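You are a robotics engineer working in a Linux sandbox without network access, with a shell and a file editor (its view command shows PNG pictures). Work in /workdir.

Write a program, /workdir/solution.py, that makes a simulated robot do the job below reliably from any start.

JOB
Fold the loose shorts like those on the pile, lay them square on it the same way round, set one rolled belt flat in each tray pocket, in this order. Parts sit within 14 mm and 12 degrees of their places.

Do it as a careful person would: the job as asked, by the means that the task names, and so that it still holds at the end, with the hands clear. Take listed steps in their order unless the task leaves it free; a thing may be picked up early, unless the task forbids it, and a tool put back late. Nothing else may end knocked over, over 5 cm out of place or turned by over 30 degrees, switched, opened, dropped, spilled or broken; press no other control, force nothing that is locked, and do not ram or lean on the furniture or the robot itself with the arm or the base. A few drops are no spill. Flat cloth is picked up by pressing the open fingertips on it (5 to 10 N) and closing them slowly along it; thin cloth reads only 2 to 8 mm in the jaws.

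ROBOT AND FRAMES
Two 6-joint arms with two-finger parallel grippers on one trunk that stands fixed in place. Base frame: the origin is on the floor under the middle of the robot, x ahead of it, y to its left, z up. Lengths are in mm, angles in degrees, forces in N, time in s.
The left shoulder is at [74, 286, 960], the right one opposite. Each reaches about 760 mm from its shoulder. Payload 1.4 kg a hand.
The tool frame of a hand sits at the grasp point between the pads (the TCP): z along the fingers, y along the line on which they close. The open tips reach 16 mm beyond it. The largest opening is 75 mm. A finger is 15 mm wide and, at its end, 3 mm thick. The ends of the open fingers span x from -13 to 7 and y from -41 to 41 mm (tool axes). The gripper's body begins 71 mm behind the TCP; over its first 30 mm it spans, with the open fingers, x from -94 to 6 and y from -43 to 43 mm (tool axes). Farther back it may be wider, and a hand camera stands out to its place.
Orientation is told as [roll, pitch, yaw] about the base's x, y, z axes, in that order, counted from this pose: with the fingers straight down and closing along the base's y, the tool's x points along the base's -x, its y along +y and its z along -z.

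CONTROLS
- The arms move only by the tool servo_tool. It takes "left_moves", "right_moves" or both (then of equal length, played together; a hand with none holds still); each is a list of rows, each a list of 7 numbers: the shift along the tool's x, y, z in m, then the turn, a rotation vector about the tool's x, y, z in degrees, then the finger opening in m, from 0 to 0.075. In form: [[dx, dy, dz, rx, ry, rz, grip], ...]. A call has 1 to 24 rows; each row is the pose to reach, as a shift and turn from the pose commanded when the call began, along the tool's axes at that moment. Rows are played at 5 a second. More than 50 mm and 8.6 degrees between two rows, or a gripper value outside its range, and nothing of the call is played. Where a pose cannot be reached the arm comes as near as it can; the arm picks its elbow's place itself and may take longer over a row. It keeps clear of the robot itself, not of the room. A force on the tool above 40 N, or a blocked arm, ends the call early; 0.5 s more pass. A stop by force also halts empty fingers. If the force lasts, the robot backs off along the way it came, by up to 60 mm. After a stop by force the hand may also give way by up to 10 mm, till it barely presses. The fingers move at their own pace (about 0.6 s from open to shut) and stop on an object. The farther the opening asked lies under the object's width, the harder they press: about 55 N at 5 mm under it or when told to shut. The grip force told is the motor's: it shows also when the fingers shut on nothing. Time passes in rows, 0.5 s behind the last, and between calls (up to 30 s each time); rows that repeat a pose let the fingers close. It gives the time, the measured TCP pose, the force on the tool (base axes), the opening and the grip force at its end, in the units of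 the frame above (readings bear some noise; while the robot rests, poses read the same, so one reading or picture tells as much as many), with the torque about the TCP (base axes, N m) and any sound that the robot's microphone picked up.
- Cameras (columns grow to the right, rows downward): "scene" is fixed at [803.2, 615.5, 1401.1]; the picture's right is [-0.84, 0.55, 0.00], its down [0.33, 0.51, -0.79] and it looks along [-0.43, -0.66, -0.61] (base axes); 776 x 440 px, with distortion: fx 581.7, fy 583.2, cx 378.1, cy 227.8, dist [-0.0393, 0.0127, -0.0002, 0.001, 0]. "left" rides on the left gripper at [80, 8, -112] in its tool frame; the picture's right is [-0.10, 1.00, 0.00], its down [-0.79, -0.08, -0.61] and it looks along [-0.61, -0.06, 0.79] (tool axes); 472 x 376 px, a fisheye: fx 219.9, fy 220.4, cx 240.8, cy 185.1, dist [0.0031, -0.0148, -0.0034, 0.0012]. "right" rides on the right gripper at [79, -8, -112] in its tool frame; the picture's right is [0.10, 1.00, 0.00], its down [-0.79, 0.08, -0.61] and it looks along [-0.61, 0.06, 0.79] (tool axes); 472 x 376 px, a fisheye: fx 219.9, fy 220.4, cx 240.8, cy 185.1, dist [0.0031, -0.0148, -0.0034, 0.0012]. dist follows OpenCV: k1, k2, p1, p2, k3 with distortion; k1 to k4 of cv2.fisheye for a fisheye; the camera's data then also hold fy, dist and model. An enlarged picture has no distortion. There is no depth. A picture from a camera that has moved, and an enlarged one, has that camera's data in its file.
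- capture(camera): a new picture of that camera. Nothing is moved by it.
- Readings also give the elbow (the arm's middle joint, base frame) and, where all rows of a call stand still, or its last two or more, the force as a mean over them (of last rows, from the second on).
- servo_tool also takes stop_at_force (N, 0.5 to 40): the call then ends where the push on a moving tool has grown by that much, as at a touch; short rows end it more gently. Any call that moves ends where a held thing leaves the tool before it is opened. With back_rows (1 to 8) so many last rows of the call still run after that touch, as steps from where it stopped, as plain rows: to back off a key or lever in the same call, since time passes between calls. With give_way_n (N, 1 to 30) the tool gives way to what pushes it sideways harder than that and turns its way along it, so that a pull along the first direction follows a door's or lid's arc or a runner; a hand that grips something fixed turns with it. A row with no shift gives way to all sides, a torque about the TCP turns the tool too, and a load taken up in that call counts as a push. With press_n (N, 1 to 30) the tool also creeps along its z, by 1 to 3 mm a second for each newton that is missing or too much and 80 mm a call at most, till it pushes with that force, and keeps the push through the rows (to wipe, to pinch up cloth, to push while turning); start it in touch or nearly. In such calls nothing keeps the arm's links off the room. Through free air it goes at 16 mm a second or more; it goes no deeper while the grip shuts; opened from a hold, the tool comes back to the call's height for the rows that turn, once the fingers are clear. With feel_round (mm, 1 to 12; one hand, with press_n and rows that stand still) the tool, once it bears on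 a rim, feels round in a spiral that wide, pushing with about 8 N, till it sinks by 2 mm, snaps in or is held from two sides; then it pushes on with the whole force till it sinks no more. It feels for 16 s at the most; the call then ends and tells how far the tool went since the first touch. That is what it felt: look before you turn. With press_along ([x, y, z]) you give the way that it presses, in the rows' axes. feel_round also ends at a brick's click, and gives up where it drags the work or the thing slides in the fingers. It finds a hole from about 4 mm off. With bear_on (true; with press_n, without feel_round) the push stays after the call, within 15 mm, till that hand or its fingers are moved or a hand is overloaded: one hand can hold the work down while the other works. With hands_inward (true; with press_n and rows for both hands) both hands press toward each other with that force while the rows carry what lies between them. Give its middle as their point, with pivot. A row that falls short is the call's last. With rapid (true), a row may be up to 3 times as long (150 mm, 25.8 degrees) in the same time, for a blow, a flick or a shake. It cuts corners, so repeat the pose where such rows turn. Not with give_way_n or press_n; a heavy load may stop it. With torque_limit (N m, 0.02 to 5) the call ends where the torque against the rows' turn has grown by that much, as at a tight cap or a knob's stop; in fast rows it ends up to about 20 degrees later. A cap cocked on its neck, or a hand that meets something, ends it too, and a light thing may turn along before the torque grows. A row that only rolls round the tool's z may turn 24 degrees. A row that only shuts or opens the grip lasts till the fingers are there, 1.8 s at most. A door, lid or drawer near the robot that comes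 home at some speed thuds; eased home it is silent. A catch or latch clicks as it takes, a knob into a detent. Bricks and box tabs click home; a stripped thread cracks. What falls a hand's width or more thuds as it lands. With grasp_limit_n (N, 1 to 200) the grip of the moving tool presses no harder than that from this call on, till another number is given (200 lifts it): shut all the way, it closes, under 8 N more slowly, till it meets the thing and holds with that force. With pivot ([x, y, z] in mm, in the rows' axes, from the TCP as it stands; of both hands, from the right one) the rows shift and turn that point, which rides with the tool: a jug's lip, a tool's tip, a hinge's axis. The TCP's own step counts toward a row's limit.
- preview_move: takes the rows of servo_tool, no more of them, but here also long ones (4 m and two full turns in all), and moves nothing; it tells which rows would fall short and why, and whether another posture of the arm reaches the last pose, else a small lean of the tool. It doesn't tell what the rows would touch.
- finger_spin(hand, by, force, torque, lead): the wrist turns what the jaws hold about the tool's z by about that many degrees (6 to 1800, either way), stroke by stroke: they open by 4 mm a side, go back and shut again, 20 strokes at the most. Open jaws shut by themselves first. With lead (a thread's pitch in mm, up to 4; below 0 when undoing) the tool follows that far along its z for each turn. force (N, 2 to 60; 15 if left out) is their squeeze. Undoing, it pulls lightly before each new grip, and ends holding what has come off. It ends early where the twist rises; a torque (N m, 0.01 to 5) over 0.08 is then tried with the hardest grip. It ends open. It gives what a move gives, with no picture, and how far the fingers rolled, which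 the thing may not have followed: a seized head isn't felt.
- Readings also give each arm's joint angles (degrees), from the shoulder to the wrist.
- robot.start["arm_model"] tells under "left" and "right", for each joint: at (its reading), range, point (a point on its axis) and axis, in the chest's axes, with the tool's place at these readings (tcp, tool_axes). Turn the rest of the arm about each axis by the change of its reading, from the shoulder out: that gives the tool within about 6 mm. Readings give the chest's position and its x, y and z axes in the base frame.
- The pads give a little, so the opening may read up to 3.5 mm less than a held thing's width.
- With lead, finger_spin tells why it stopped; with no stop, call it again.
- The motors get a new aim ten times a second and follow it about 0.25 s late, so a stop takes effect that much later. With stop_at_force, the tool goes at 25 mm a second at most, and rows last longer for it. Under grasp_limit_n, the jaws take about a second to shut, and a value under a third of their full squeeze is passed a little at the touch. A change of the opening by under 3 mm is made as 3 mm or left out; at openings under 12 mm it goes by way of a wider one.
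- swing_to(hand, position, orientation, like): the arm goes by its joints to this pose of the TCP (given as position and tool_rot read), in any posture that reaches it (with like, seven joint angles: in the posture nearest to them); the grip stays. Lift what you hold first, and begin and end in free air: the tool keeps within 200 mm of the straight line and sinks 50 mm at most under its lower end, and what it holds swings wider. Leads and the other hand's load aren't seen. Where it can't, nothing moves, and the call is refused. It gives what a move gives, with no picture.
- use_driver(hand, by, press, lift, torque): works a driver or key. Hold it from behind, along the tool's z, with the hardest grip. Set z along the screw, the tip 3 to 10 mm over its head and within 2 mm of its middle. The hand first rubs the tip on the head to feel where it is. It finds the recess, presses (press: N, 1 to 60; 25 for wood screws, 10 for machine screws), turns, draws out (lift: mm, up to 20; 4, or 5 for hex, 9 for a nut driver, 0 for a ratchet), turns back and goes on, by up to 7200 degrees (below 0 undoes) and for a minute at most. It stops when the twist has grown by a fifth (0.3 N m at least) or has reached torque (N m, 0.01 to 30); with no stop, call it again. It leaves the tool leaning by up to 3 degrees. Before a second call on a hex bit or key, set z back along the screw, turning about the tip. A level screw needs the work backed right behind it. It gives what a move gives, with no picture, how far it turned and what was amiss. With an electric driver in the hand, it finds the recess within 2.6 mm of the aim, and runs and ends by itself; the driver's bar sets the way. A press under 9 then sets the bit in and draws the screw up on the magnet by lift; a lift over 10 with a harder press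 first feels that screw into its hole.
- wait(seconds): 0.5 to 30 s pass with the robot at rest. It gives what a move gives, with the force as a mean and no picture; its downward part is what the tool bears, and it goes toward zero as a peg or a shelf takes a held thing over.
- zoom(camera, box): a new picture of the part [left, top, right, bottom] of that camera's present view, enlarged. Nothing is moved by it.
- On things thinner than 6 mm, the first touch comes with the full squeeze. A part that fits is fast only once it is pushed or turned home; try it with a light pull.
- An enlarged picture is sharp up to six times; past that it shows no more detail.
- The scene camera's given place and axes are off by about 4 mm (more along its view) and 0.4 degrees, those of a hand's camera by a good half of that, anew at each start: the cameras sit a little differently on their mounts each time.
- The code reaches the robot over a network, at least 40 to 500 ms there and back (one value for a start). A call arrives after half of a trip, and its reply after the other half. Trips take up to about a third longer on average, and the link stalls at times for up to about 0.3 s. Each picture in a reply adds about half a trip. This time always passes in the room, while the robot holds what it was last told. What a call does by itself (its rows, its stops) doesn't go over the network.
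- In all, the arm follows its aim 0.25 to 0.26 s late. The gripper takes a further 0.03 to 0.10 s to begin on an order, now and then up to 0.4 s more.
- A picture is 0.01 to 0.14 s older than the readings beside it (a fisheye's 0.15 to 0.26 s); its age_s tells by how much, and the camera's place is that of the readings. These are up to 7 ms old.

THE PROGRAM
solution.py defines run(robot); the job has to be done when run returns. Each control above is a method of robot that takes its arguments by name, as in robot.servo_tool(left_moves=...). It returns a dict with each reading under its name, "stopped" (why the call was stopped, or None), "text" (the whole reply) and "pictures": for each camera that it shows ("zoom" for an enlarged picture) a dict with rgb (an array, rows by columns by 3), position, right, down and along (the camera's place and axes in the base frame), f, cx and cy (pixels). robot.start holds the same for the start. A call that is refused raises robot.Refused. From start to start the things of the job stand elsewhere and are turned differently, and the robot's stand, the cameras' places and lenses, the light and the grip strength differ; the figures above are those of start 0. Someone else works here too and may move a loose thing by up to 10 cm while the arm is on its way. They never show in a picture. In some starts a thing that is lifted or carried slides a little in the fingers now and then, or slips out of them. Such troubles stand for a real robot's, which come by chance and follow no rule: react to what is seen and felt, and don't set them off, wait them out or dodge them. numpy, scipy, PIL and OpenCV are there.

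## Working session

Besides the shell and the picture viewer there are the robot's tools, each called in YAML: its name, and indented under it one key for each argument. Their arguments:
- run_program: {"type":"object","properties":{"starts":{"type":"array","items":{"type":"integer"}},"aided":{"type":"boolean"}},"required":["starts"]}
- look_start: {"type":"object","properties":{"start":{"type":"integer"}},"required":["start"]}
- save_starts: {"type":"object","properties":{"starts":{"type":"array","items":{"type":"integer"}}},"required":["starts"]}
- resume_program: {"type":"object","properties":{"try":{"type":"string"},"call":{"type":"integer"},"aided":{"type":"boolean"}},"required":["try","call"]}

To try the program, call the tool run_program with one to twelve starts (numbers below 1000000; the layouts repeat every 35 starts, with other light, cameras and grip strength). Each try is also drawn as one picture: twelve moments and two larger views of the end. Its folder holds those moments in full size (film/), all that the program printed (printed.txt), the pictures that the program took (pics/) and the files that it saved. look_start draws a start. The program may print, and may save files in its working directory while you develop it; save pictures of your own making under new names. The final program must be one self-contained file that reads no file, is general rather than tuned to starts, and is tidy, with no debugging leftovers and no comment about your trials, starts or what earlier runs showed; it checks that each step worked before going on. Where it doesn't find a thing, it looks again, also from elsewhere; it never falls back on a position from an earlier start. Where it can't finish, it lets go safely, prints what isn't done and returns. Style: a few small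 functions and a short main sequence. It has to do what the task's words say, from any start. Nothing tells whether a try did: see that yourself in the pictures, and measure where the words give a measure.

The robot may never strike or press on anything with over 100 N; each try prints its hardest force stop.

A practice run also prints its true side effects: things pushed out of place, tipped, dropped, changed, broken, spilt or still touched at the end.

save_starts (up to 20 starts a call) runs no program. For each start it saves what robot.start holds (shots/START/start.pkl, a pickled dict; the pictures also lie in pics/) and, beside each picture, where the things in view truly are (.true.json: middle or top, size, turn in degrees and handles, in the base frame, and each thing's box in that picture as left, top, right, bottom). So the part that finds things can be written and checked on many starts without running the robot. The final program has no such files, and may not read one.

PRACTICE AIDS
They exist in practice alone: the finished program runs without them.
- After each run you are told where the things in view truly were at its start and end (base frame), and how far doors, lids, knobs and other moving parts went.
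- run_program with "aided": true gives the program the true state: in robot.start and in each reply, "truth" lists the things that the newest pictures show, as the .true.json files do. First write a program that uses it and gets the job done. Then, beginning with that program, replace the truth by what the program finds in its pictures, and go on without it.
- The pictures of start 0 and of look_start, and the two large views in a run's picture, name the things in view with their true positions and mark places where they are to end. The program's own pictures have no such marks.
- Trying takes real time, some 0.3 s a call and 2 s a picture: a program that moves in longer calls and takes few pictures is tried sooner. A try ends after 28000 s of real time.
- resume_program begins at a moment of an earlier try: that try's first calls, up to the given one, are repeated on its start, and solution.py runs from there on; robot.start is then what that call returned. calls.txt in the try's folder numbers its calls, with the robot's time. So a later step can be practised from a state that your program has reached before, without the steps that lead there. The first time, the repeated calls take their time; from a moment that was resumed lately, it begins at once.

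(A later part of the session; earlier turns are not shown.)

```bash
cd /workdir; ls; cat lib1.py; cat mk.sh
```

```text
__pycache__
an1.py
an2.py
an3.py
an4.py
an5.py
cam.py
e1.py
e10.py
e11.py
e12.py
e13.py
e14.py
e15.py
e16.py
e17.py
e18.py
e19.py
e2.py
e20.py
e21.py
e22.py
e23.py
e24.py
e25.py
e26.py
e27.py
e28.py
e29.py
e3.py
e30.py
e31.py
e32.py
e33.py
e34.py
e35.py
e36.py
e37.py
e38.py
e39.py
e4.py
e40.py
e5.py
e6.py
e7.py
e8.py
e9.py
kin.py
lay.py
lib0.py
lib1.py
mk.sh
mkposes.py
mont.py
or.py
or2.py
pics
reach.py
runs
sh.sh
shots
solution.py
start0
t1.py
tr.py
v
vw.py
import time,pickle
import numpy as np, cv2
from scipy.spatial.transform import Rotation as Rot
np.set_printoptions(precision=1,suppress=True,linewidth=200)
DOWN=np.diag([-1.,1,-1])
BASE={'left':np.array([60.,300]),'right':np.array([60.,-300])}
STIFF=np.radians([80,80,80,10,10,10])
CAL={'right':np.array([-0.34,-2.13,2.01,-2.05,-1.47,-1.78, 0,.09,0,.15,0,.3, 0,-.14,-.04,-.7,1.1,-2.]),'left':np.array([-0.59,1.97,-2.32,2.52,-0.44,0.57, 0,0,.09,.01,.54,.85, -.15,-.39,-.03,1.4,1.1,-6.1])}
def rot(rpy): return Rot.from_euler('xyz',rpy,degrees=True).as_matrix()@DOWN
def rpy(R): return Rot.from_matrix(R@DOWN).as_euler('xyz',degrees=True)
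def Rz(a): return Rot.from_euler('z',a,degrees=True).as_matrix()
def Ry(a): return Rot.from_euler('y',a,degrees=True).as_matrix()
def Rx(a): return Rot.from_euler('x',a,degrees=True).as_matrix()
def ori(az,tilt,roll=0): return Rz(az)@Ry(-tilt)@DOWN@Rz(roll)
def azim(side,p): d=np.array(p[:2])-BASE[side];return np.degrees(np.arctan2(d[1],d[0]))
def dirv(a): return np.array([np.cos(np.radians(a)),np.sin(np.radians(a)),0])
UP=np.array([0,0,1.])
class Arm:
    def __init__(s,start,side):
        m=start['arm_model'][side];s.k=k=[0,1,3,4,5,6];s.side=side
        s.at=np.array(m['at'])[k];s.lim=np.array(m['range'])[k]
        s.pt=np.array(m['point'])[k]+start['chest position'];s.ax=np.array(m['axis'])[k];s.ax/=np.linalg.norm(s.ax,axis=1)[:,None]
        s.tcp=np.array(m['tcp'])+start['chest position'];s.R0=Rot.from_matrix(np.array(m['tool_axes']).T).as_matrix();s.cal=CAL[side]
    def fk(s,q):
        R=np.eye(3);t=np.zeros(3);A=[];P=[]
        Rs=Rot.from_rotvec(s.ax*np.radians(q-s.at)[:,None]).as_matrix()
        for i in range(6):
            A.append(R@s.ax[i]);P.append(R@s.pt[i]+t)
            t=t+R@(s.pt[i]-Rs[i]@s.pt[i]);R=R@Rs[i]
        return R@s.tcp+t,R@s.R0,np.array(A),np.array(P)
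    def ik(s,p,R,q,it=40,margin=1):
        for _ in range(it):
            pp,RR,A,P=s.fk(q)
            e=np.r_[p-pp,200*Rot.from_matrix(R@RR.T).as_rotvec()]
            if np.abs(e).max()<0.3:break
            J=np.r_[np.cross(A,pp-P).T,200*A.T]
            dq=np.degrees(J.T@np.linalg.solve(J@J.T+100*np.eye(6),e))
            q=np.clip(q+dq/max(1,np.abs(dq).max()/25),s.lim[:,0]+margin,s.lim[:,1]-margin)
        return q,np.linalg.norm(e)
    def dq(s,q):
        p,R,ax,pt=s.fk(q)
        ms=[(2,(pt[1]+pt[2])/2,1.3),(3,(pt[2]+pt[3])/2,1.0),(4,pt[4],0.45),(6,p+R@[0,0,-110],0.8),(6,p+R@[80,0,-112],0.06)]
        tau=sum((np.arange(6)<k)*(ax*np.cross(c-pt,[0,0,-9.81e-3*m])).sum(1) for k,c,m in ms)
        return s.cal[:6]+s.cal[6:12]*tau
    def shifted(s,q,dq,p,R):
        a,A=s.fk(q)[:2];b,B=s.fk(q+dq)[:2];E=B@A.T
        return b+E@(p-a),E@R
    def near(s,p,R,q):
        "joints that reach p with the turn as near to R as the limits allow"
        d=s.dq(q);lo=s.lim[:,0]+d+[3,3,25,4,8,3];hi=s.lim[:,1]+d-[3,3,6,4,8,3];q=np.clip(q,lo,hi);w=25
        for _ in range(60):
            pp,RR,A,P=s.fk(q)
            e=np.r_[p-pp,w*Rot.from_matrix(R@RR.T).as_rotvec()];J=np.r_[np.cross(A,pp-P).T,w*A.T];free=np.ones(6,bool)
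            for _ in range(3):
                K=J*free;dq=np.degrees(np.linalg.solve(K.T@K+20*np.eye(6),K.T@e))
                stuck=(q<=lo)&(dq<0)|(q>=hi)&(dq>0)
                if not stuck.any(): break
                free&=~stuck
            qn=np.clip(q+dq/max(1,np.abs(dq).max()/10),lo,hi);done=np.abs(qn-q).max()<0.05;q=qn
            if done: break
        pp,RR=s.fk(q)[:2]
        return q,pp,RR
    def command(s,p,R,q,F=None):
        q,pp,RR=s.near(p,R,q);d=-s.dq(q)
        if F is not None:
            _,_,ax,pt=s.fk(q);d=d+np.cross(ax,pp+16*RR[:,2]-pt)@F/1000/STIFF
        return (*s.shifted(q,d,pp,RR),q,np.linalg.norm(pp-p)>4)
def axes(pic): return np.array([pic['right'],pic['down'],pic['along']],float)
class Bot:
    def __init__(s,robot,start=None):
        s.r=robot;s.last=robot.start;s.cmd={};s.goal={};s.grip={};s.t0=time.time();s.log=[];s.verbose=1;s.strict=1
        s.arm={h:Arm(robot.start if 'arm_model' in robot.start else MODEL,h) for h in BASE};s.trim={h:np.zeros(3) for h in BASE};s.push={h:0 for h in BASE}
        for h in BASE: s.sync(h);s.grip[h]=s.last[h+'_gripper_width']*(s.last[h+'_gripper_width']>12)
        s.load={h:0 for h in BASE};s.states=[]
        if STATE: s.cmd,s.goal,s.grip,s.trim,s.push,s.load=pickle.loads(STATE)
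    def sync(s,h): s.push[h]=0;s.cmd[h]=s.read(h);s.goal[h]=s.pose(h)
    def read(s,h): return np.array(s.last[h+'_position'],float),rot(s.last[h+'_tool_rot'])
    def q(s,h): return np.array(s.last[h+'_joint angles'])[s.arm[h].k]
    def pose(s,h): a=s.arm[h];q=s.q(h);return a.shifted(q,a.dq(q),*s.read(h))
    def report(s,hs,tag=''):
        r=s.last
        for h in hs:
            p,R=s.pose(h);c,C=s.goal[h]
            if tag: print(f"{tag} t={r['time_s']} {h[0]} p={p} e={p-c} re={Rot.from_matrix(R@C.T).as_rotvec(degrees=True)} F={r[h+'_wrist_force']} w={r[h+'_gripper_width']} q={s.q(h).astype(int)}")
        ex=[l[:150] for l in r['text'].split('\n') if not l.startswith(('left_','right_','chest','time_s','left joints','right joints','truth','stops so far'))]
        if ex or r['stopped']: print('   !!',r['stopped'],ex)
    def play(s,paths,tag='',**kw):
        n=len(next(iter(paths.values())))
        for i in range(0,n,24):
            a={};end={};told=0
            for h,path in paths.items():
                p0,R0=s.cmd[h];q=s.q(h);rows=[];pl,Rl=p0,R0
                lim=3 if kw.get('rapid') else 1
                for p,R,g,F in path[i:i+24]:
                    c,C,q,bad=s.arm[h].command(p+s.trim[h],R,q,F)
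                    if bad and not told: print('   unreachable?',tag,h,p,q);told=1
                    d=np.linalg.norm(c-pl);w=Rot.from_matrix(Rl.T@C).as_rotvec(degrees=True)
                    k=min(1,lim*49.5/max(d,1e-6),lim*8.5/max(np.linalg.norm(w),1e-6))
                    pl,Rl=pl+(c-pl)*k,Rl@Rot.from_rotvec(w*k,degrees=True).as_matrix()
                    rows.append([*map(float,R0.T@(pl-p0)/1000),*map(float,Rot.from_matrix(R0.T@Rl).as_rotvec(degrees=True)),float(g)/1000])
                a[h+'_moves']=rows;end[h]=(pl,Rl,p,R,g)
            s.last=s.r.servo_tool(**a,**kw)
            for h,(c,C,p,R,g) in end.items(): s.cmd[h]=(c,C);s.goal[h]=(p,R);s.grip[h]=g
            s.report(paths,tag if i+24>=n else '')
            if s.last['stopped'] or any('out of reach' in k for k in s.last):
                for h in paths: s.sync(h)
            s.states.append((s.last['time_s'],pickle.dumps((s.cmd,s.goal,s.grip,s.trim,s.push,s.load))));pickle.dump(s.states,open('states.pkl','wb'))
            if s.last['stopped'] or any('out of reach' in k for k in s.last):
                if s.strict and 'left the tool' not in str(s.last['stopped']): s.snap('scene');raise SystemExit
                break
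        return s.last
    def go(s,tag='',step=44,turn=7.8,n=1,hold=0,push=0,load=None,**kw):
        T={h:kw.pop(h) for h in BASE if h in kw}
        T={h:(v if isinstance(v,list) else [v]) for h,v in T.items()}
        if load is not None: s.load.update({h:load for h in T})
        paths={h:[] for h in T};cur={h:(*s.goal[h],s.grip[h]) for h in T};f0={h:s.push[h] for h in T}
        for k in range(len(next(iter(T.values())))):
            m=n;seg={}
            for h in T:
                t=T[h][k];p0,R0,g0=cur[h]
                p=p0 if t[0] is None else np.array(t[0],float);R=R0 if t[1] is None else t[1];g=t[2] if len(t)>2 else g0
                w=Rot.from_matrix(R0.T@R).as_rotvec();seg[h]=(p0,R0,g0,p,w,g);cur[h]=(p,R,g)
                m=max(m,int(np.ceil(np.linalg.norm(p-p0)/step)),int(np.ceil(np.degrees(np.linalg.norm(w))/turn)))
            for h,(p0,R0,g0,p,w,g) in seg.items():
                paths[h]+=[(p0+(p-p0)*u,R0@Rot.from_rotvec(w*u).as_matrix(),g0+(g-g0)*u,-UP*(f0[h]+(push-s.load[h]-f0[h])*u)) for u in np.arange(1,m+1)/m];f0[h]=s.push[h]=push-s.load[h]
        for h in paths: paths[h]+=[paths[h][-1]]*hold
        return s.play(paths,tag,**kw)
    def settle(s,*hs,tol=2.5,tag=''):
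        for _ in range(3):
            e={h:s.goal[h][0]-s.pose(h)[0] for h in hs}
            if max(np.linalg.norm(v) for v in e.values())<tol: break
            for h in hs: s.trim[h]=np.clip(s.trim[h]+0.8*e[h],-25,25)
            s.go(**{h:(None,None) for h in hs},n=2)
        s.report(hs,tag)
    def snap(s,cam='scene',box=None):
        r=s.r.zoom(camera=cam,box=box) if box else s.r.capture(camera=cam)
        T=[t for t in r.get('truth',[]) if 'own_corners' in t]
        if T:
            t=T[0];s.T=np.array(t['own_corners'])
            m=str(s.T.astype(int).tolist())+f" neck {t.get('neck')} open {t['lies_open']} top {t['top_z']}"
            s.N=np.array(t.get('neck'));s.tr=t
            if m!=getattr(s,'m','') and s.verbose: print('   T',m);s.m=m
        pic=dict(r['pictures']['zoom' if box else cam])
        if cam!='scene':
            a=s.arm[cam];q=s.q(cam);R=s.pose(cam)[1]
            p,M=a.shifted(q,a.dq(q),np.array(pic['position'],float),axes(pic).T)
            pic['position']=p+R@a.cal[15:];pic['right'],pic['down'],pic['along']=(Rot.from_rotvec(R@a.cal[12:15],degrees=True).as_matrix()@M).T
        s.log.append(dict(pic=pic,cam=cam,truth=r.get('truth'),pose={h:s.pose(h) for h in BASE}));pickle.dump(s.log,open('log.pkl','wb'))
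        return pic
    def look(s,P,size=200):
        "scene zoom around a point"
        pic=s.log[0]['pic'] if s.log and s.log[0]['cam']=='scene' and s.log[0]['pic']['rgb'].shape[0]==440 else SCENE
        c=axes(pic)@(np.array(P,float)-pic['position']);u=c[:2]/c[2]*pic['f']+[pic['cx'],pic['cy']];w=size/c[2]*pic['f']
        b=[max(0,u[0]-w*.7),max(0,u[1]-w*.45),min(776,u[0]+w*.7),min(440,u[1]+w*.45)]
        return s.snap('scene',[int(x) for x in b])
    def rows(s,tag='',**kw):
        T={h:kw.pop(h) for h in BASE if h in kw}
        return s.play({h:[(np.array(t[0],float),t[1],t[2] if len(t)>2 else s.grip[h],UP*s.load[h]) for t in v] for h,v in T.items()},tag,**kw)
def tcp_for(tip,R): 
    "TCP that puts the lowest edge of the shut tips at this point"
    return np.array(tip,float)-16*R[:,2]+UP*abs(R[2,0])*3
def pinch_ori(h,p,close,tilt):
    "tool turned so that the jaws close level along the azimuth close, leaning outward as far as that allows"
    az=azim(h,p);a=(close-90-az+90)%180-90+az
    return ori(a,tilt,0)
def pinch(b,h,tip,R,opening=40,force=7,rows=8,watch=None):
    p=tcp_for(tip,R)
    b.go(**{h:(p+UP*25,R,opening)},step=30,hold=1);b.settle(h)
    b.go(**{h:(p,R)},n=4);b.go(**{h:(None,None)},n=8,push=force,tag='press')
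    if watch: watch()
    b.go(**{h:(None,None,0)},n=rows,hold=3,push=force,tag='pinch')
    if watch: watch()
    b.go(**{h:(p+UP*15,R)},n=4,tag='raise');b.trim[h][:]=0
MODEL= {'arm_model': {'left': {'at': [49.69, 28.47, 0.0, 68.45, 82.78, 89.63, 49.44], 'range': [[-148.0, 173.0], [-88.0, 118.0], [0.0, 0.0], [2.0, 175.0], [-88.0, 88.0], [2.0, 178.0], [-118.0, 118.0]], 'point': [[60.0, 300.0, -40.9], [72.9, 284.7, 0.0], [72.9, 284.7, 0.0], [154.3, 188.8, 232.1], [316.3, -2.2, 262.1], [342.2, -32.6, 188.3], [316.5, -2.8, 152.8]], 'axis': [[0.0, 0.0, -1.0], [0.7626, 0.6469, 0.0], [0.0, 0.0, 0.0], [0.7626, 0.6469, 0.0], [0.7626, 0.6469, 0.0], [0.6469, -0.7626, 0.0051], [0.0016, 0.0081, 1.0]], 'slides': [False, False, False, False, False, False, False], 'tcp': [272.3, -3.7, 21.9], 'tool_axes': [[-1.0, 0.0044, 0.0016], [0.0044, 1.0, -0.0081], [-0.0016, -0.0081, -1.0]]}, 'right': {'at': [2.83, 4.21, 0.0, 99.97, 75.74, 89.8, 2.78], 'range': [[-148.0, 173.0], [-88.0, 118.0], [0.0, 0.0], [2.0, 175.0], [-88.0, 88.0], [2.0, 178.0], [-118.0, 118.0]], 'point': [[60.0, -300.0, -40.9], [80.0, -299.0, 0.0], [80.0, -299.0, 0.0], [99.3, -298.0, 263.3], [351.3, -285.6, 261.4], [390.8, -283.6, 187.5], [351.4, -285.5, 152.1]], 'axis': [[0.0, 0.0, 1.0], [-0.0494, 0.9988, 0.0], [0.0, 0.0, 0.0], [-0.0494, 0.9988, 0.0], [-0.0494, 0.9988, 0.0], [-0.9988, -0.0494, -0.0013], [0.0011, 0.0036, -1.0]], 'slides': [False, False, False, False, False, False, False], 'tcp': [307.6, -285.0, 21.1], 'tool_axes': [[-1.0, -0.0008, -0.0011], [-0.0008, 1.0, 0.0036], [0.0011, 0.0036, -1.0]]}}, 'chest position': [0.1, 0.1, 960.0]}
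SCENE= {'position': [759.4, -568.5, 1651.6], 'right': [0.7033, 0.7109, 0.0], 'down': [0.5805, -0.5743, -0.5772], 'along': [-0.4104, 0.4059, -0.8166], 'f': 418.4, 'cx': 378.1, 'cy': 227.8}
def lean(h,p,least=10): return max(least,np.interp(np.hypot(*(np.array(p[:2])-BASE[h])),[430,490,550,610,670,720],[0,10,25,40,55,70]))
def carry(b,h,P,Q,z=740):
    R=ori(azim(h,P),lean(h,P));R2=ori(azim(h,Q),lean(h,P))
    p=np.array([*P,758.])-16*R[:,2];q=np.array([*Q,z+20.])-16*R2[:,2]
    b.go(**{h:[(p+UP*90,R,75),(p+UP*30,R)]},hold=1);b.go(**{h:(p,R)},n=2,hold=1)
    b.go(**{h:(None,None,0)},n=1,hold=2)
    b.go(**{h:[(p+UP*60,R),(q+UP*60,R2),(q+UP*15,R2),(q,R2)]},hold=1)
    b.go(**{h:[(None,None,70),(None,None),(q+UP*80,R2)]});b.trim[h][:]=0
def pinch2(b,T,force=7,rows=7,watch=None):
    "T: hand -> (tip,R,opening)"
    P={h:tcp_for(t[0],t[1]) for h,t in T.items()}
    b.go(**{h:[(P[h]+UP*110,T[h][1],T[h][2]),(P[h]+UP*25,None)] for h in T},hold=1);b.settle(*T)
    b.go(**{h:(P[h]-UP*4,None) for h in T},n=4);b.go(**{h:(None,None) for h in T},n=7,push=force,tag='press')
    if watch: watch()
    b.go(**{h:(None,None,0) for h in T},n=rows,hold=2,push=force,tag='pinch')
    if watch: watch()
    b.go(**{h:(P[h]+UP*15,None) for h in T},n=4)
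    for h in T: b.trim[h][:]=0
def can(b,**T):
    a={}
    for h,v in T.items():
        p0,R0=b.cmd[h];q=b.q(h);rows=[]
        for p,R in (v if isinstance(v,list) else [v]):
            c,C,q,bad=b.arm[h].command(np.array(p,float),R,q)
            rows.append([*map(float,R0.T@(c-p0)/1000),*map(float,Rot.from_matrix(R0.T@C).as_rotvec(degrees=True)),0.04])
        a[h+'_moves']=rows
    return b.r.preview_move(**a)['text']
def arc(P,Q,H,R0,R1,n=6):
    w=Rot.from_matrix(R0.T@R1).as_rotvec();out=[]
    for u in np.arange(1,n+1)/n:
        k=(1-np.cos(u*np.pi))/2;R=R0@Rot.from_rotvec(w*k).as_matrix()
        out.append((tcp_for(P+(Q-P)*k+UP*H*np.sin(u*np.pi),R),R))
    return out
def banked(R,out,rise,w,most=22):
    "R turned about its level heading so that the finger on the side out is lower by rise at opening w"
    y=R[:,1]*np.sign(R[:,1]@out);ax=np.cross(UP,y);ax/=np.linalg.norm(ax)
    a=min(np.radians(most),np.arcsin(min(1,rise/max(w,1e-3))))
    return Rot.from_rotvec(ax*a).as_matrix()@R
def edge2(b,T,force=8,rows=8,watch=None):
    "T: hand -> (tip,R,opening,out,rise)"
    def at(h,w,dz=0):
        tip,R,w0,out,rise=T[h];Q=banked(R,np.array(out,float),rise,w)
        return (tcp_for(np.array(tip,float)+UP*(dz+rise/2),Q),Q,w)
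    b.go(**{h:[at(h,T[h][2],110),at(h,T[h][2],30)] for h in T},hold=1);b.settle(*T)
    b.go(**{h:at(h,T[h][2],0) for h in T},n=3);b.go(**{h:(None,None) for h in T},n=6,push=force,tag='press')
    if watch: watch()
    b.go(**{h:(None,None,0) for h in T},n=rows,hold=2,push=force,tag='pinch')
    if b.last['stopped']: b.go(**{h:(None,None,0) for h in T},hold=2,push=force/2,tag='again')
    if watch: watch()
    b.go(**{h:at(h,T[h][2],20)[:2] for h in T},n=4,tag='raise')
    for h in T: b.trim[h][:]=0
def scoop_ori(inward,bank,tilt,h):
    "fingers lean by bank toward inward (azimuth) and by tilt along the edge, away from the robot; jaws close across the edge"
    s=1 if np.sin(np.radians(inward))>0 else -1
    return Rz(inward-90*s)@Rx(s*bank)@ori(0,tilt)
def low_tip(R,w):
    "offset from the TCP to the tip of the lower finger"
    return 16*R[:,2]-np.sign(R[2,1])*(w/2+2)*R[:,1]-UP*abs(R[2,0])*4
def scoop(b,T,force=3,w=26,before=15,depth=25,watch=None):
    "T: hand -> (edge point, inward azimuth, bank, tilt)"
    R={h:scoop_ori(*t[1:],h) for h,t in T.items()}
    def at(h,s,dz,g): return (np.array(T[h][0],float)+dirv(T[h][1])*s+UP*dz-low_tip(R[h],g),R[h],g)
    b.go(**{h:[at(h,-before,90,w),at(h,-before,25,w)] for h in T},hold=1);b.settle(*T)
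    b.go(**{h:at(h,-before,0,w) for h in T},n=5,hold=1,push=force,tag='down')
    if watch: watch()
    b.go(**{h:at(h,depth,0,w) for h in T},n=8,hold=1,push=force,tag='slide')
    if watch: watch()
    b.go(**{h:at(h,depth,2,0) for h in T},n=4,hold=2,push=1,tag='shut')
    b.go(**{h:at(h,depth-10,20,0) for h in T},n=3,tag='raise')
    if watch: watch()
    for h in T: b.trim[h][:]=0
    return R
from scipy.optimize import least_squares
def trail(path,phi,L):
    out=[phi]
    for d in np.diff(path,axis=0):
        phi+=np.hypot(*d)*np.sin(np.arctan2(d[1],d[0])-phi)/L;out.append(phi)
    return np.array(out)
def plan_tow(P0,phi0,P1,phi1,L=230,rmax=700):
    t=np.linspace(0,1,41)[:,None];P0=np.array(P0[:2],float);P1=np.array(P1[:2],float)
    def curve(x): return (1-t)**3*P0+3*t*(1-t)**2*x[:2]+3*t*t*(1-t)*x[2:]+t**3*P1
    def res(x):
        p=curve(x);phi=trail(p,np.radians(phi0),L);d=np.diff(p,axis=0)
        off=np.degrees((np.arctan2(d[:,1],d[:,0])-phi[:-1]+np.pi)%(2*np.pi)-np.pi)
        return np.r_[3*(np.degrees(phi[-1])-phi1),0.02*off,0.5*np.maximum(abs(off)-60,0),np.maximum(np.hypot(*(p-BASE['left']).T)-rmax,0),0.05*np.hypot(*d.T)]
    x=least_squares(res,np.r_[P0+(P1-P0)/3+[80,0],P1-200*dirv(phi1)[:2]]).x
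    p=curve(x);return p,np.degrees(trail(p,np.radians(phi0),L))
def leaned(h,p,R,extra=0):
    "R leaned outward as far as the reach needs"
    out=dirv(azim(h,p));have=np.degrees(np.arctan2(R[:,2]@out,-R[2,2]));need=lean(h,p,-90)+extra
    return Rot.from_rotvec(np.cross(out,UP)*max(0,need-have),degrees=True).as_matrix()@R
#!/bin/bash
# mk.sh e.py [run [call]]
python3 - "$@" <<'Q'
import sys,pickle,glob,os
st=None
if len(sys.argv)>2:
    R=glob.glob(f'runs/{sys.argv[2]}*')[0];calls=[l.split() for l in open(R+'/calls.txt')]
    c=int(sys.argv[3]) if len(sys.argv)>3 else int(calls[-1][0]);t=[float(l[1]) for l in calls if int(l[0])==c][0]
    S=[s for s in pickle.load(open(R+'/states.pkl','rb')) if s[0]<=t+0.05];st=S[-1][1];print(R,'call',c,'t',t,S[-1][0])
open('solution.py','w').write(open('lib1.py').read()+f'STATE={st!r}\n'+open(sys.argv[1]).read())
Q
```

```bash
cd /workdir; for f in e11.py e13.py e29.py e31.py e32.py e37.py e38.py e39.py e40.py; do echo "=== $f"; cat $f; done
```

```text
=== e11.py
def run(robot):
    b=Bot(robot)
    carry(b,'right',(530,-169),(520,-450));carry(b,'right',(359,-256),(430,-450))
    A=np.array([588,50,741.]);R=ori(-15,32,0)
    b.go(left=[([480,100,960],ori(-25,25,0),40),(A+[-20,5,130],R)],right=[([300,-330,1000],ori(30,25),75),([260,-300,1150],ori(40,70))],hold=1)
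    pinch(b,'left',A,R,36)
    b.go(left=(A+[0,0,110],ori(-15,40)),step=25,load=1)
    b.go(left=[([520,90,1100],ori(-35,70)),([470,60,1420],ori(-62,105))],load=3.5,hold=12,tag='hang')
    b.look([470,30,1150],450)
    M=b.N;B=b.T[2];A=b.T[3];d=A-B;az=np.degrees(np.arctan2(d[1],d[0]));print('az',az)
    R=ori(az,85)
    b.go(right=(M-R[:,2]*150,R),hold=2,tag='pre');b.snap('right');b.snap('right',[140,0,340,260])
=== e13.py
def run(robot):
    b=Bot(robot)
    B=np.array([390,-13,1093.]);R=ori(36,65);up=-R[:,0];B=B-R[:,1]*10
    b.go(right=[(B-R[:,2]*70+up*17,R)],step=30,hold=1);b.snap('right')
    b.go(right=[(B+R[:,2]*4+up*17,R)],step=20,hold=1,tag='in')
    b.snap('right');b.look(B,150)
    b.go(right=(None,None,0),n=4,hold=2,tag='shut')
    yc=20
    b.load['left']=1.8;b.load['right']=1.8
    def both(x,z,t): return ([x,yc+178,z],ori(-15,t)),([x,yc-178,z],ori(15,t,-75))
    P=[both(300,1260,75),both(200,1235,70),both(440,990,35),both(650,790,30),both(680,762,30)]
    b.go(left=[([420,130,1380],ori(-35,95)),P[0][0],P[1][0]],right=[([380,-90,1200],ori(30,70,-45)),P[0][1],P[1][1]],step=30,tag='S2')
    b.go(left=[p[0] for p in P[2:]],right=[p[1] for p in P[2:]],step=35,load=0,hold=1,tag='laid')
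    b.go(left=(None,None,25),right=(None,None,25),n=1,hold=1)
    b.go(left=[([690,yc+178,850],None),([450,330,1000],ori(-20,25))],right=[([690,yc-178,850],None),([420,-330,1000],ori(30,15,-30))],tag='away')
    b.look([450,yc,740],600);b.snap('left');b.snap('right')
=== e29.py
def run(robot):
    b=Bot(robot)
    yc=-15;X=680
    b.load['left']=1.8;b.load['right']=1.8
    def both(x,z,t): return ([x,yc+182,z],ori(-15,t)),([x,yc-182,z],ori(15,t,-75))
    P=[both(300,1260,75),both(200,1235,70),both(420,990,35),both(X-30,790,35),both(X,762,35)]
    b.go(left=[([420,130,1380],ori(-35,95)),P[0][0],P[1][0]],right=[([380,-90,1200],ori(30,70,-45)),P[0][1],P[1][1]],step=30)
    b.go(left=[p[0] for p in P[2:]],right=[p[1] for p in P[2:]],step=35,load=0,hold=1,tag='laid')
    b.go(left=(None,None,25),right=(None,None,25),n=1,hold=1)
    b.go(left=[([X+5,yc+178,850],None),([400,330,1000],ori(0,15))],right=[([X+15,yc-178,850],None),([300,-450,1000],ori(0,15,0))])
    b.look([450,yc,740],600)
=== e31.py
def run(robot):
    b=Bot(robot)
    G=np.array([278,258,741.]);Q=np.array([278,-300,752.])
    b.go(left=([300,560,1050],ori(40,15)),right=([330,-100,950],ori(40,20),40))
    R=ori(72,33)
    pinch2(b,dict(right=(G,R,36)))
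    b.look(G,200)
    path=arc(G+UP*15,Q,170,R,ori(72,25),8)
    b.go(right=path[:4],step=30,load=1,tag='half');b.look([450,0,740],600)
    b.go(right=path[4:],step=30,load=0,hold=1,tag='over');b.look([450,0,740],600)
    b.go(right=(None,None,25),n=1,hold=1)
    b.go(right=[(path[-1][0]+[0,-25,80],None),([300,-450,1000],ori(0,15))])
    b.look([450,-20,740],600)
=== e32.py
def run(robot):
    b=Bot(robot)
    G=np.array([516,30,741.]);Q=np.array([680,-190,756.])
    R=ori(37,25)
    pinch2(b,dict(right=(G,R,40)))
    b.look(G,200)
    path=arc(G+UP*15,Q,110,R,ori(20,40),6)
    b.go(right=path[:3],step=25,load=1,tag='half');b.look([450,-100,740],450)
    b.go(right=path[3:],step=25,load=0,hold=1,tag='over');b.look([450,-100,740],450)
    b.go(right=(None,None,25),n=1,hold=1)
    b.go(right=[(path[-1][0]+[0,-15,80],None),([300,-450,1000],ori(0,15))])
    b.look([450,-100,740],500)
=== e37.py
def run(robot):
    b=Bot(robot)
    for x,y in ((450,-265),(560,-225),(330,-295)):
        R=Rx(-20)@ori(0,lean('right',(x,y),5))
        p=np.array([x,y,742+13.])
        b.go(right=[(tcp_for(p+[0,75,60],R),R,0)],hold=1)
        b.go(right=[(tcp_for(p+[0,75,0],R),R,0)],n=3,hold=1);b.settle('right',tol=1.5,tag='low')
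        b.go(right=[(tcp_for(p+[0,-45,0],R),R,0)],step=20,hold=1,tag='swept')
        b.go(right=[(tcp_for(p+[0,-45,70],R),R,0),([300,-450,1000],ori(0,15))]);b.trim['right'][:]=0
        b.look([450,-170,740],420)
=== e38.py
def run(robot):
    b=Bot(robot)
    C=[438,-22,739];S=[445,-288,743]
    R=scoop(b,dict(left=(C,-90,45,0),right=(S,90,45,0)),w=52,depth=20,force=2)
    if min(b.last['left_gripper_width'],b.last['right_gripper_width'])<1: return
    yc=-60
    def both(x,z,bank,yaw,t=0,w=125): return ([x,yc+w,z],scoop_ori(-90+yaw,bank,t,0)),([x,yc-w,z],scoop_ori(90-yaw,bank,t,0))
    P=[both(470,900,60,10),both(560,1030,75,20),both(610,1040,80,25)]
    b.go(left=[p[0] for p in P],right=[p[1] for p in P],step=30,load=1.8,hold=4,tag='hang');b.look([620,yc,900],400)
    P=[both(600,1005,80,25),both(550,965,75,20),both(400,800,60,5,15),both(360,775,55,0,20),both(325,770,55,0,20)]
    b.go(left=[p[0] for p in P],right=[p[1] for p in P],step=25,load=0,hold=1,tag='laid');b.look([450,yc,740],400)
    b.go(right=(None,None,20),left=(None,None,20),n=1,hold=1)
    b.go(right=[([320,yc-175,795],None),([320,yc-195,850],None),([300,-450,1000],ori(0,15))],left=[([320,yc+175,795],None),([320,yc+195,850],None),([300,450,1000],ori(0,15))])
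    b.look([450,yc,740],400)
=== e39.py
def run(robot):
    b=Bot(robot)
    C=[438,-22,739];S=[445,-288,743]
    R=scoop(b,dict(left=(C,-90,45,0),right=(S,90,45,0)),w=52,depth=20,force=2)
    if min(b.last['left_gripper_width'],b.last['right_gripper_width'])<1: return
    u=-8;E=np.array([372,50,0.])
    def both(s,z,bank,yaw,t=0,w=122):
        c=E+dirv(u)*s+UP*z;return (c+dirv(u+90)*w,scoop_ori(u-90+yaw,bank,t,0)),(c-dirv(u+90)*w,scoop_ori(u+90-yaw,bank,t,0))
    P=[both(100,900,65,15),both(230,1020,75,30),both(290,1020,80,35)]
    b.go(left=[p[0] for p in P],right=[p[1] for p in P],step=30,load=1.8,hold=3,tag='hang')
    P=[both(280,990,80,35),both(230,950,75,25),both(75,800,60,5,15),both(35,775,55,0,20),both(0,770,55,0,20)]
    b.go(left=[p[0] for p in P],right=[p[1] for p in P],step=25,load=0,hold=1,tag='laid')
    b.go(right=(None,None,20),left=(None,None,20),n=1,hold=1)
    P=[both(-5,795,55,0,20,175),both(-5,850,55,0,20,195)]
    b.go(right=[p[1] for p in P]+[([300,-450,1000],ori(0,15))],left=[p[0] for p in P]+[([330,300,1000],ori(0,15))])
    b.look([470,50,740],400)
=== e40.py
def run(robot):
    b=Bot(robot)
    u=-8;K=np.array([359,175,0.]);G=K-dirv(u+90)*35+UP*739
    R=scoop(b,dict(left=(G,u-12,30,5)),w=75,depth=15,before=12,force=2)['left']
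    b.snap('left');b.look([470,50,740],400)
    U=-3;Kt=np.array([532,429,0])-139*dirv(U)+158*dirv(U+90);P0=b.pose('left')[0];P1=Kt+Rz(U-u)@(P0-K)
    p,phi=plan_tow(P0,u+136,P1,U+136);print(p[::4],phi[::4])
    s=np.r_[0,np.cumsum(np.hypot(*np.diff(p,axis=0).T))]
    z=np.interp(s,[0,80,s[-1]-80,s[-1]],[P0[2],815,815,800])
    W=[([*p[i],z[i]],leaned('left',p[i],Rz(phi[i]-phi[0])@R)) for i in range(2,41,2)]
    for k in range(0,20,5):
        b.go(left=W[k:k+5],step=22,load=0.7,hold=1,tag='tow');print(phi[2*k+10]-136);b.look([*(W[k+4][0][:2]+np.array([100,-130])),760],450)
    b.settle('left',tag='end')
    b.go(left=(np.array(W[-1][0])-UP*8,None),load=0);b.go(left=(None,None,45),n=2,hold=1)
    R=W[-1][1];q=np.array(W[-1][0])-50*R[:,2]-20*dirv(U)
    b.go(left=[(q,None),(q+UP*80,None),([250,650,1000],ori(40,15))])
    b.look([520,420,760],400)
    for t in b.log[-1]['truth']:
        if 'folded' in t['name'] or 'own_corners' in t: print(t)
```

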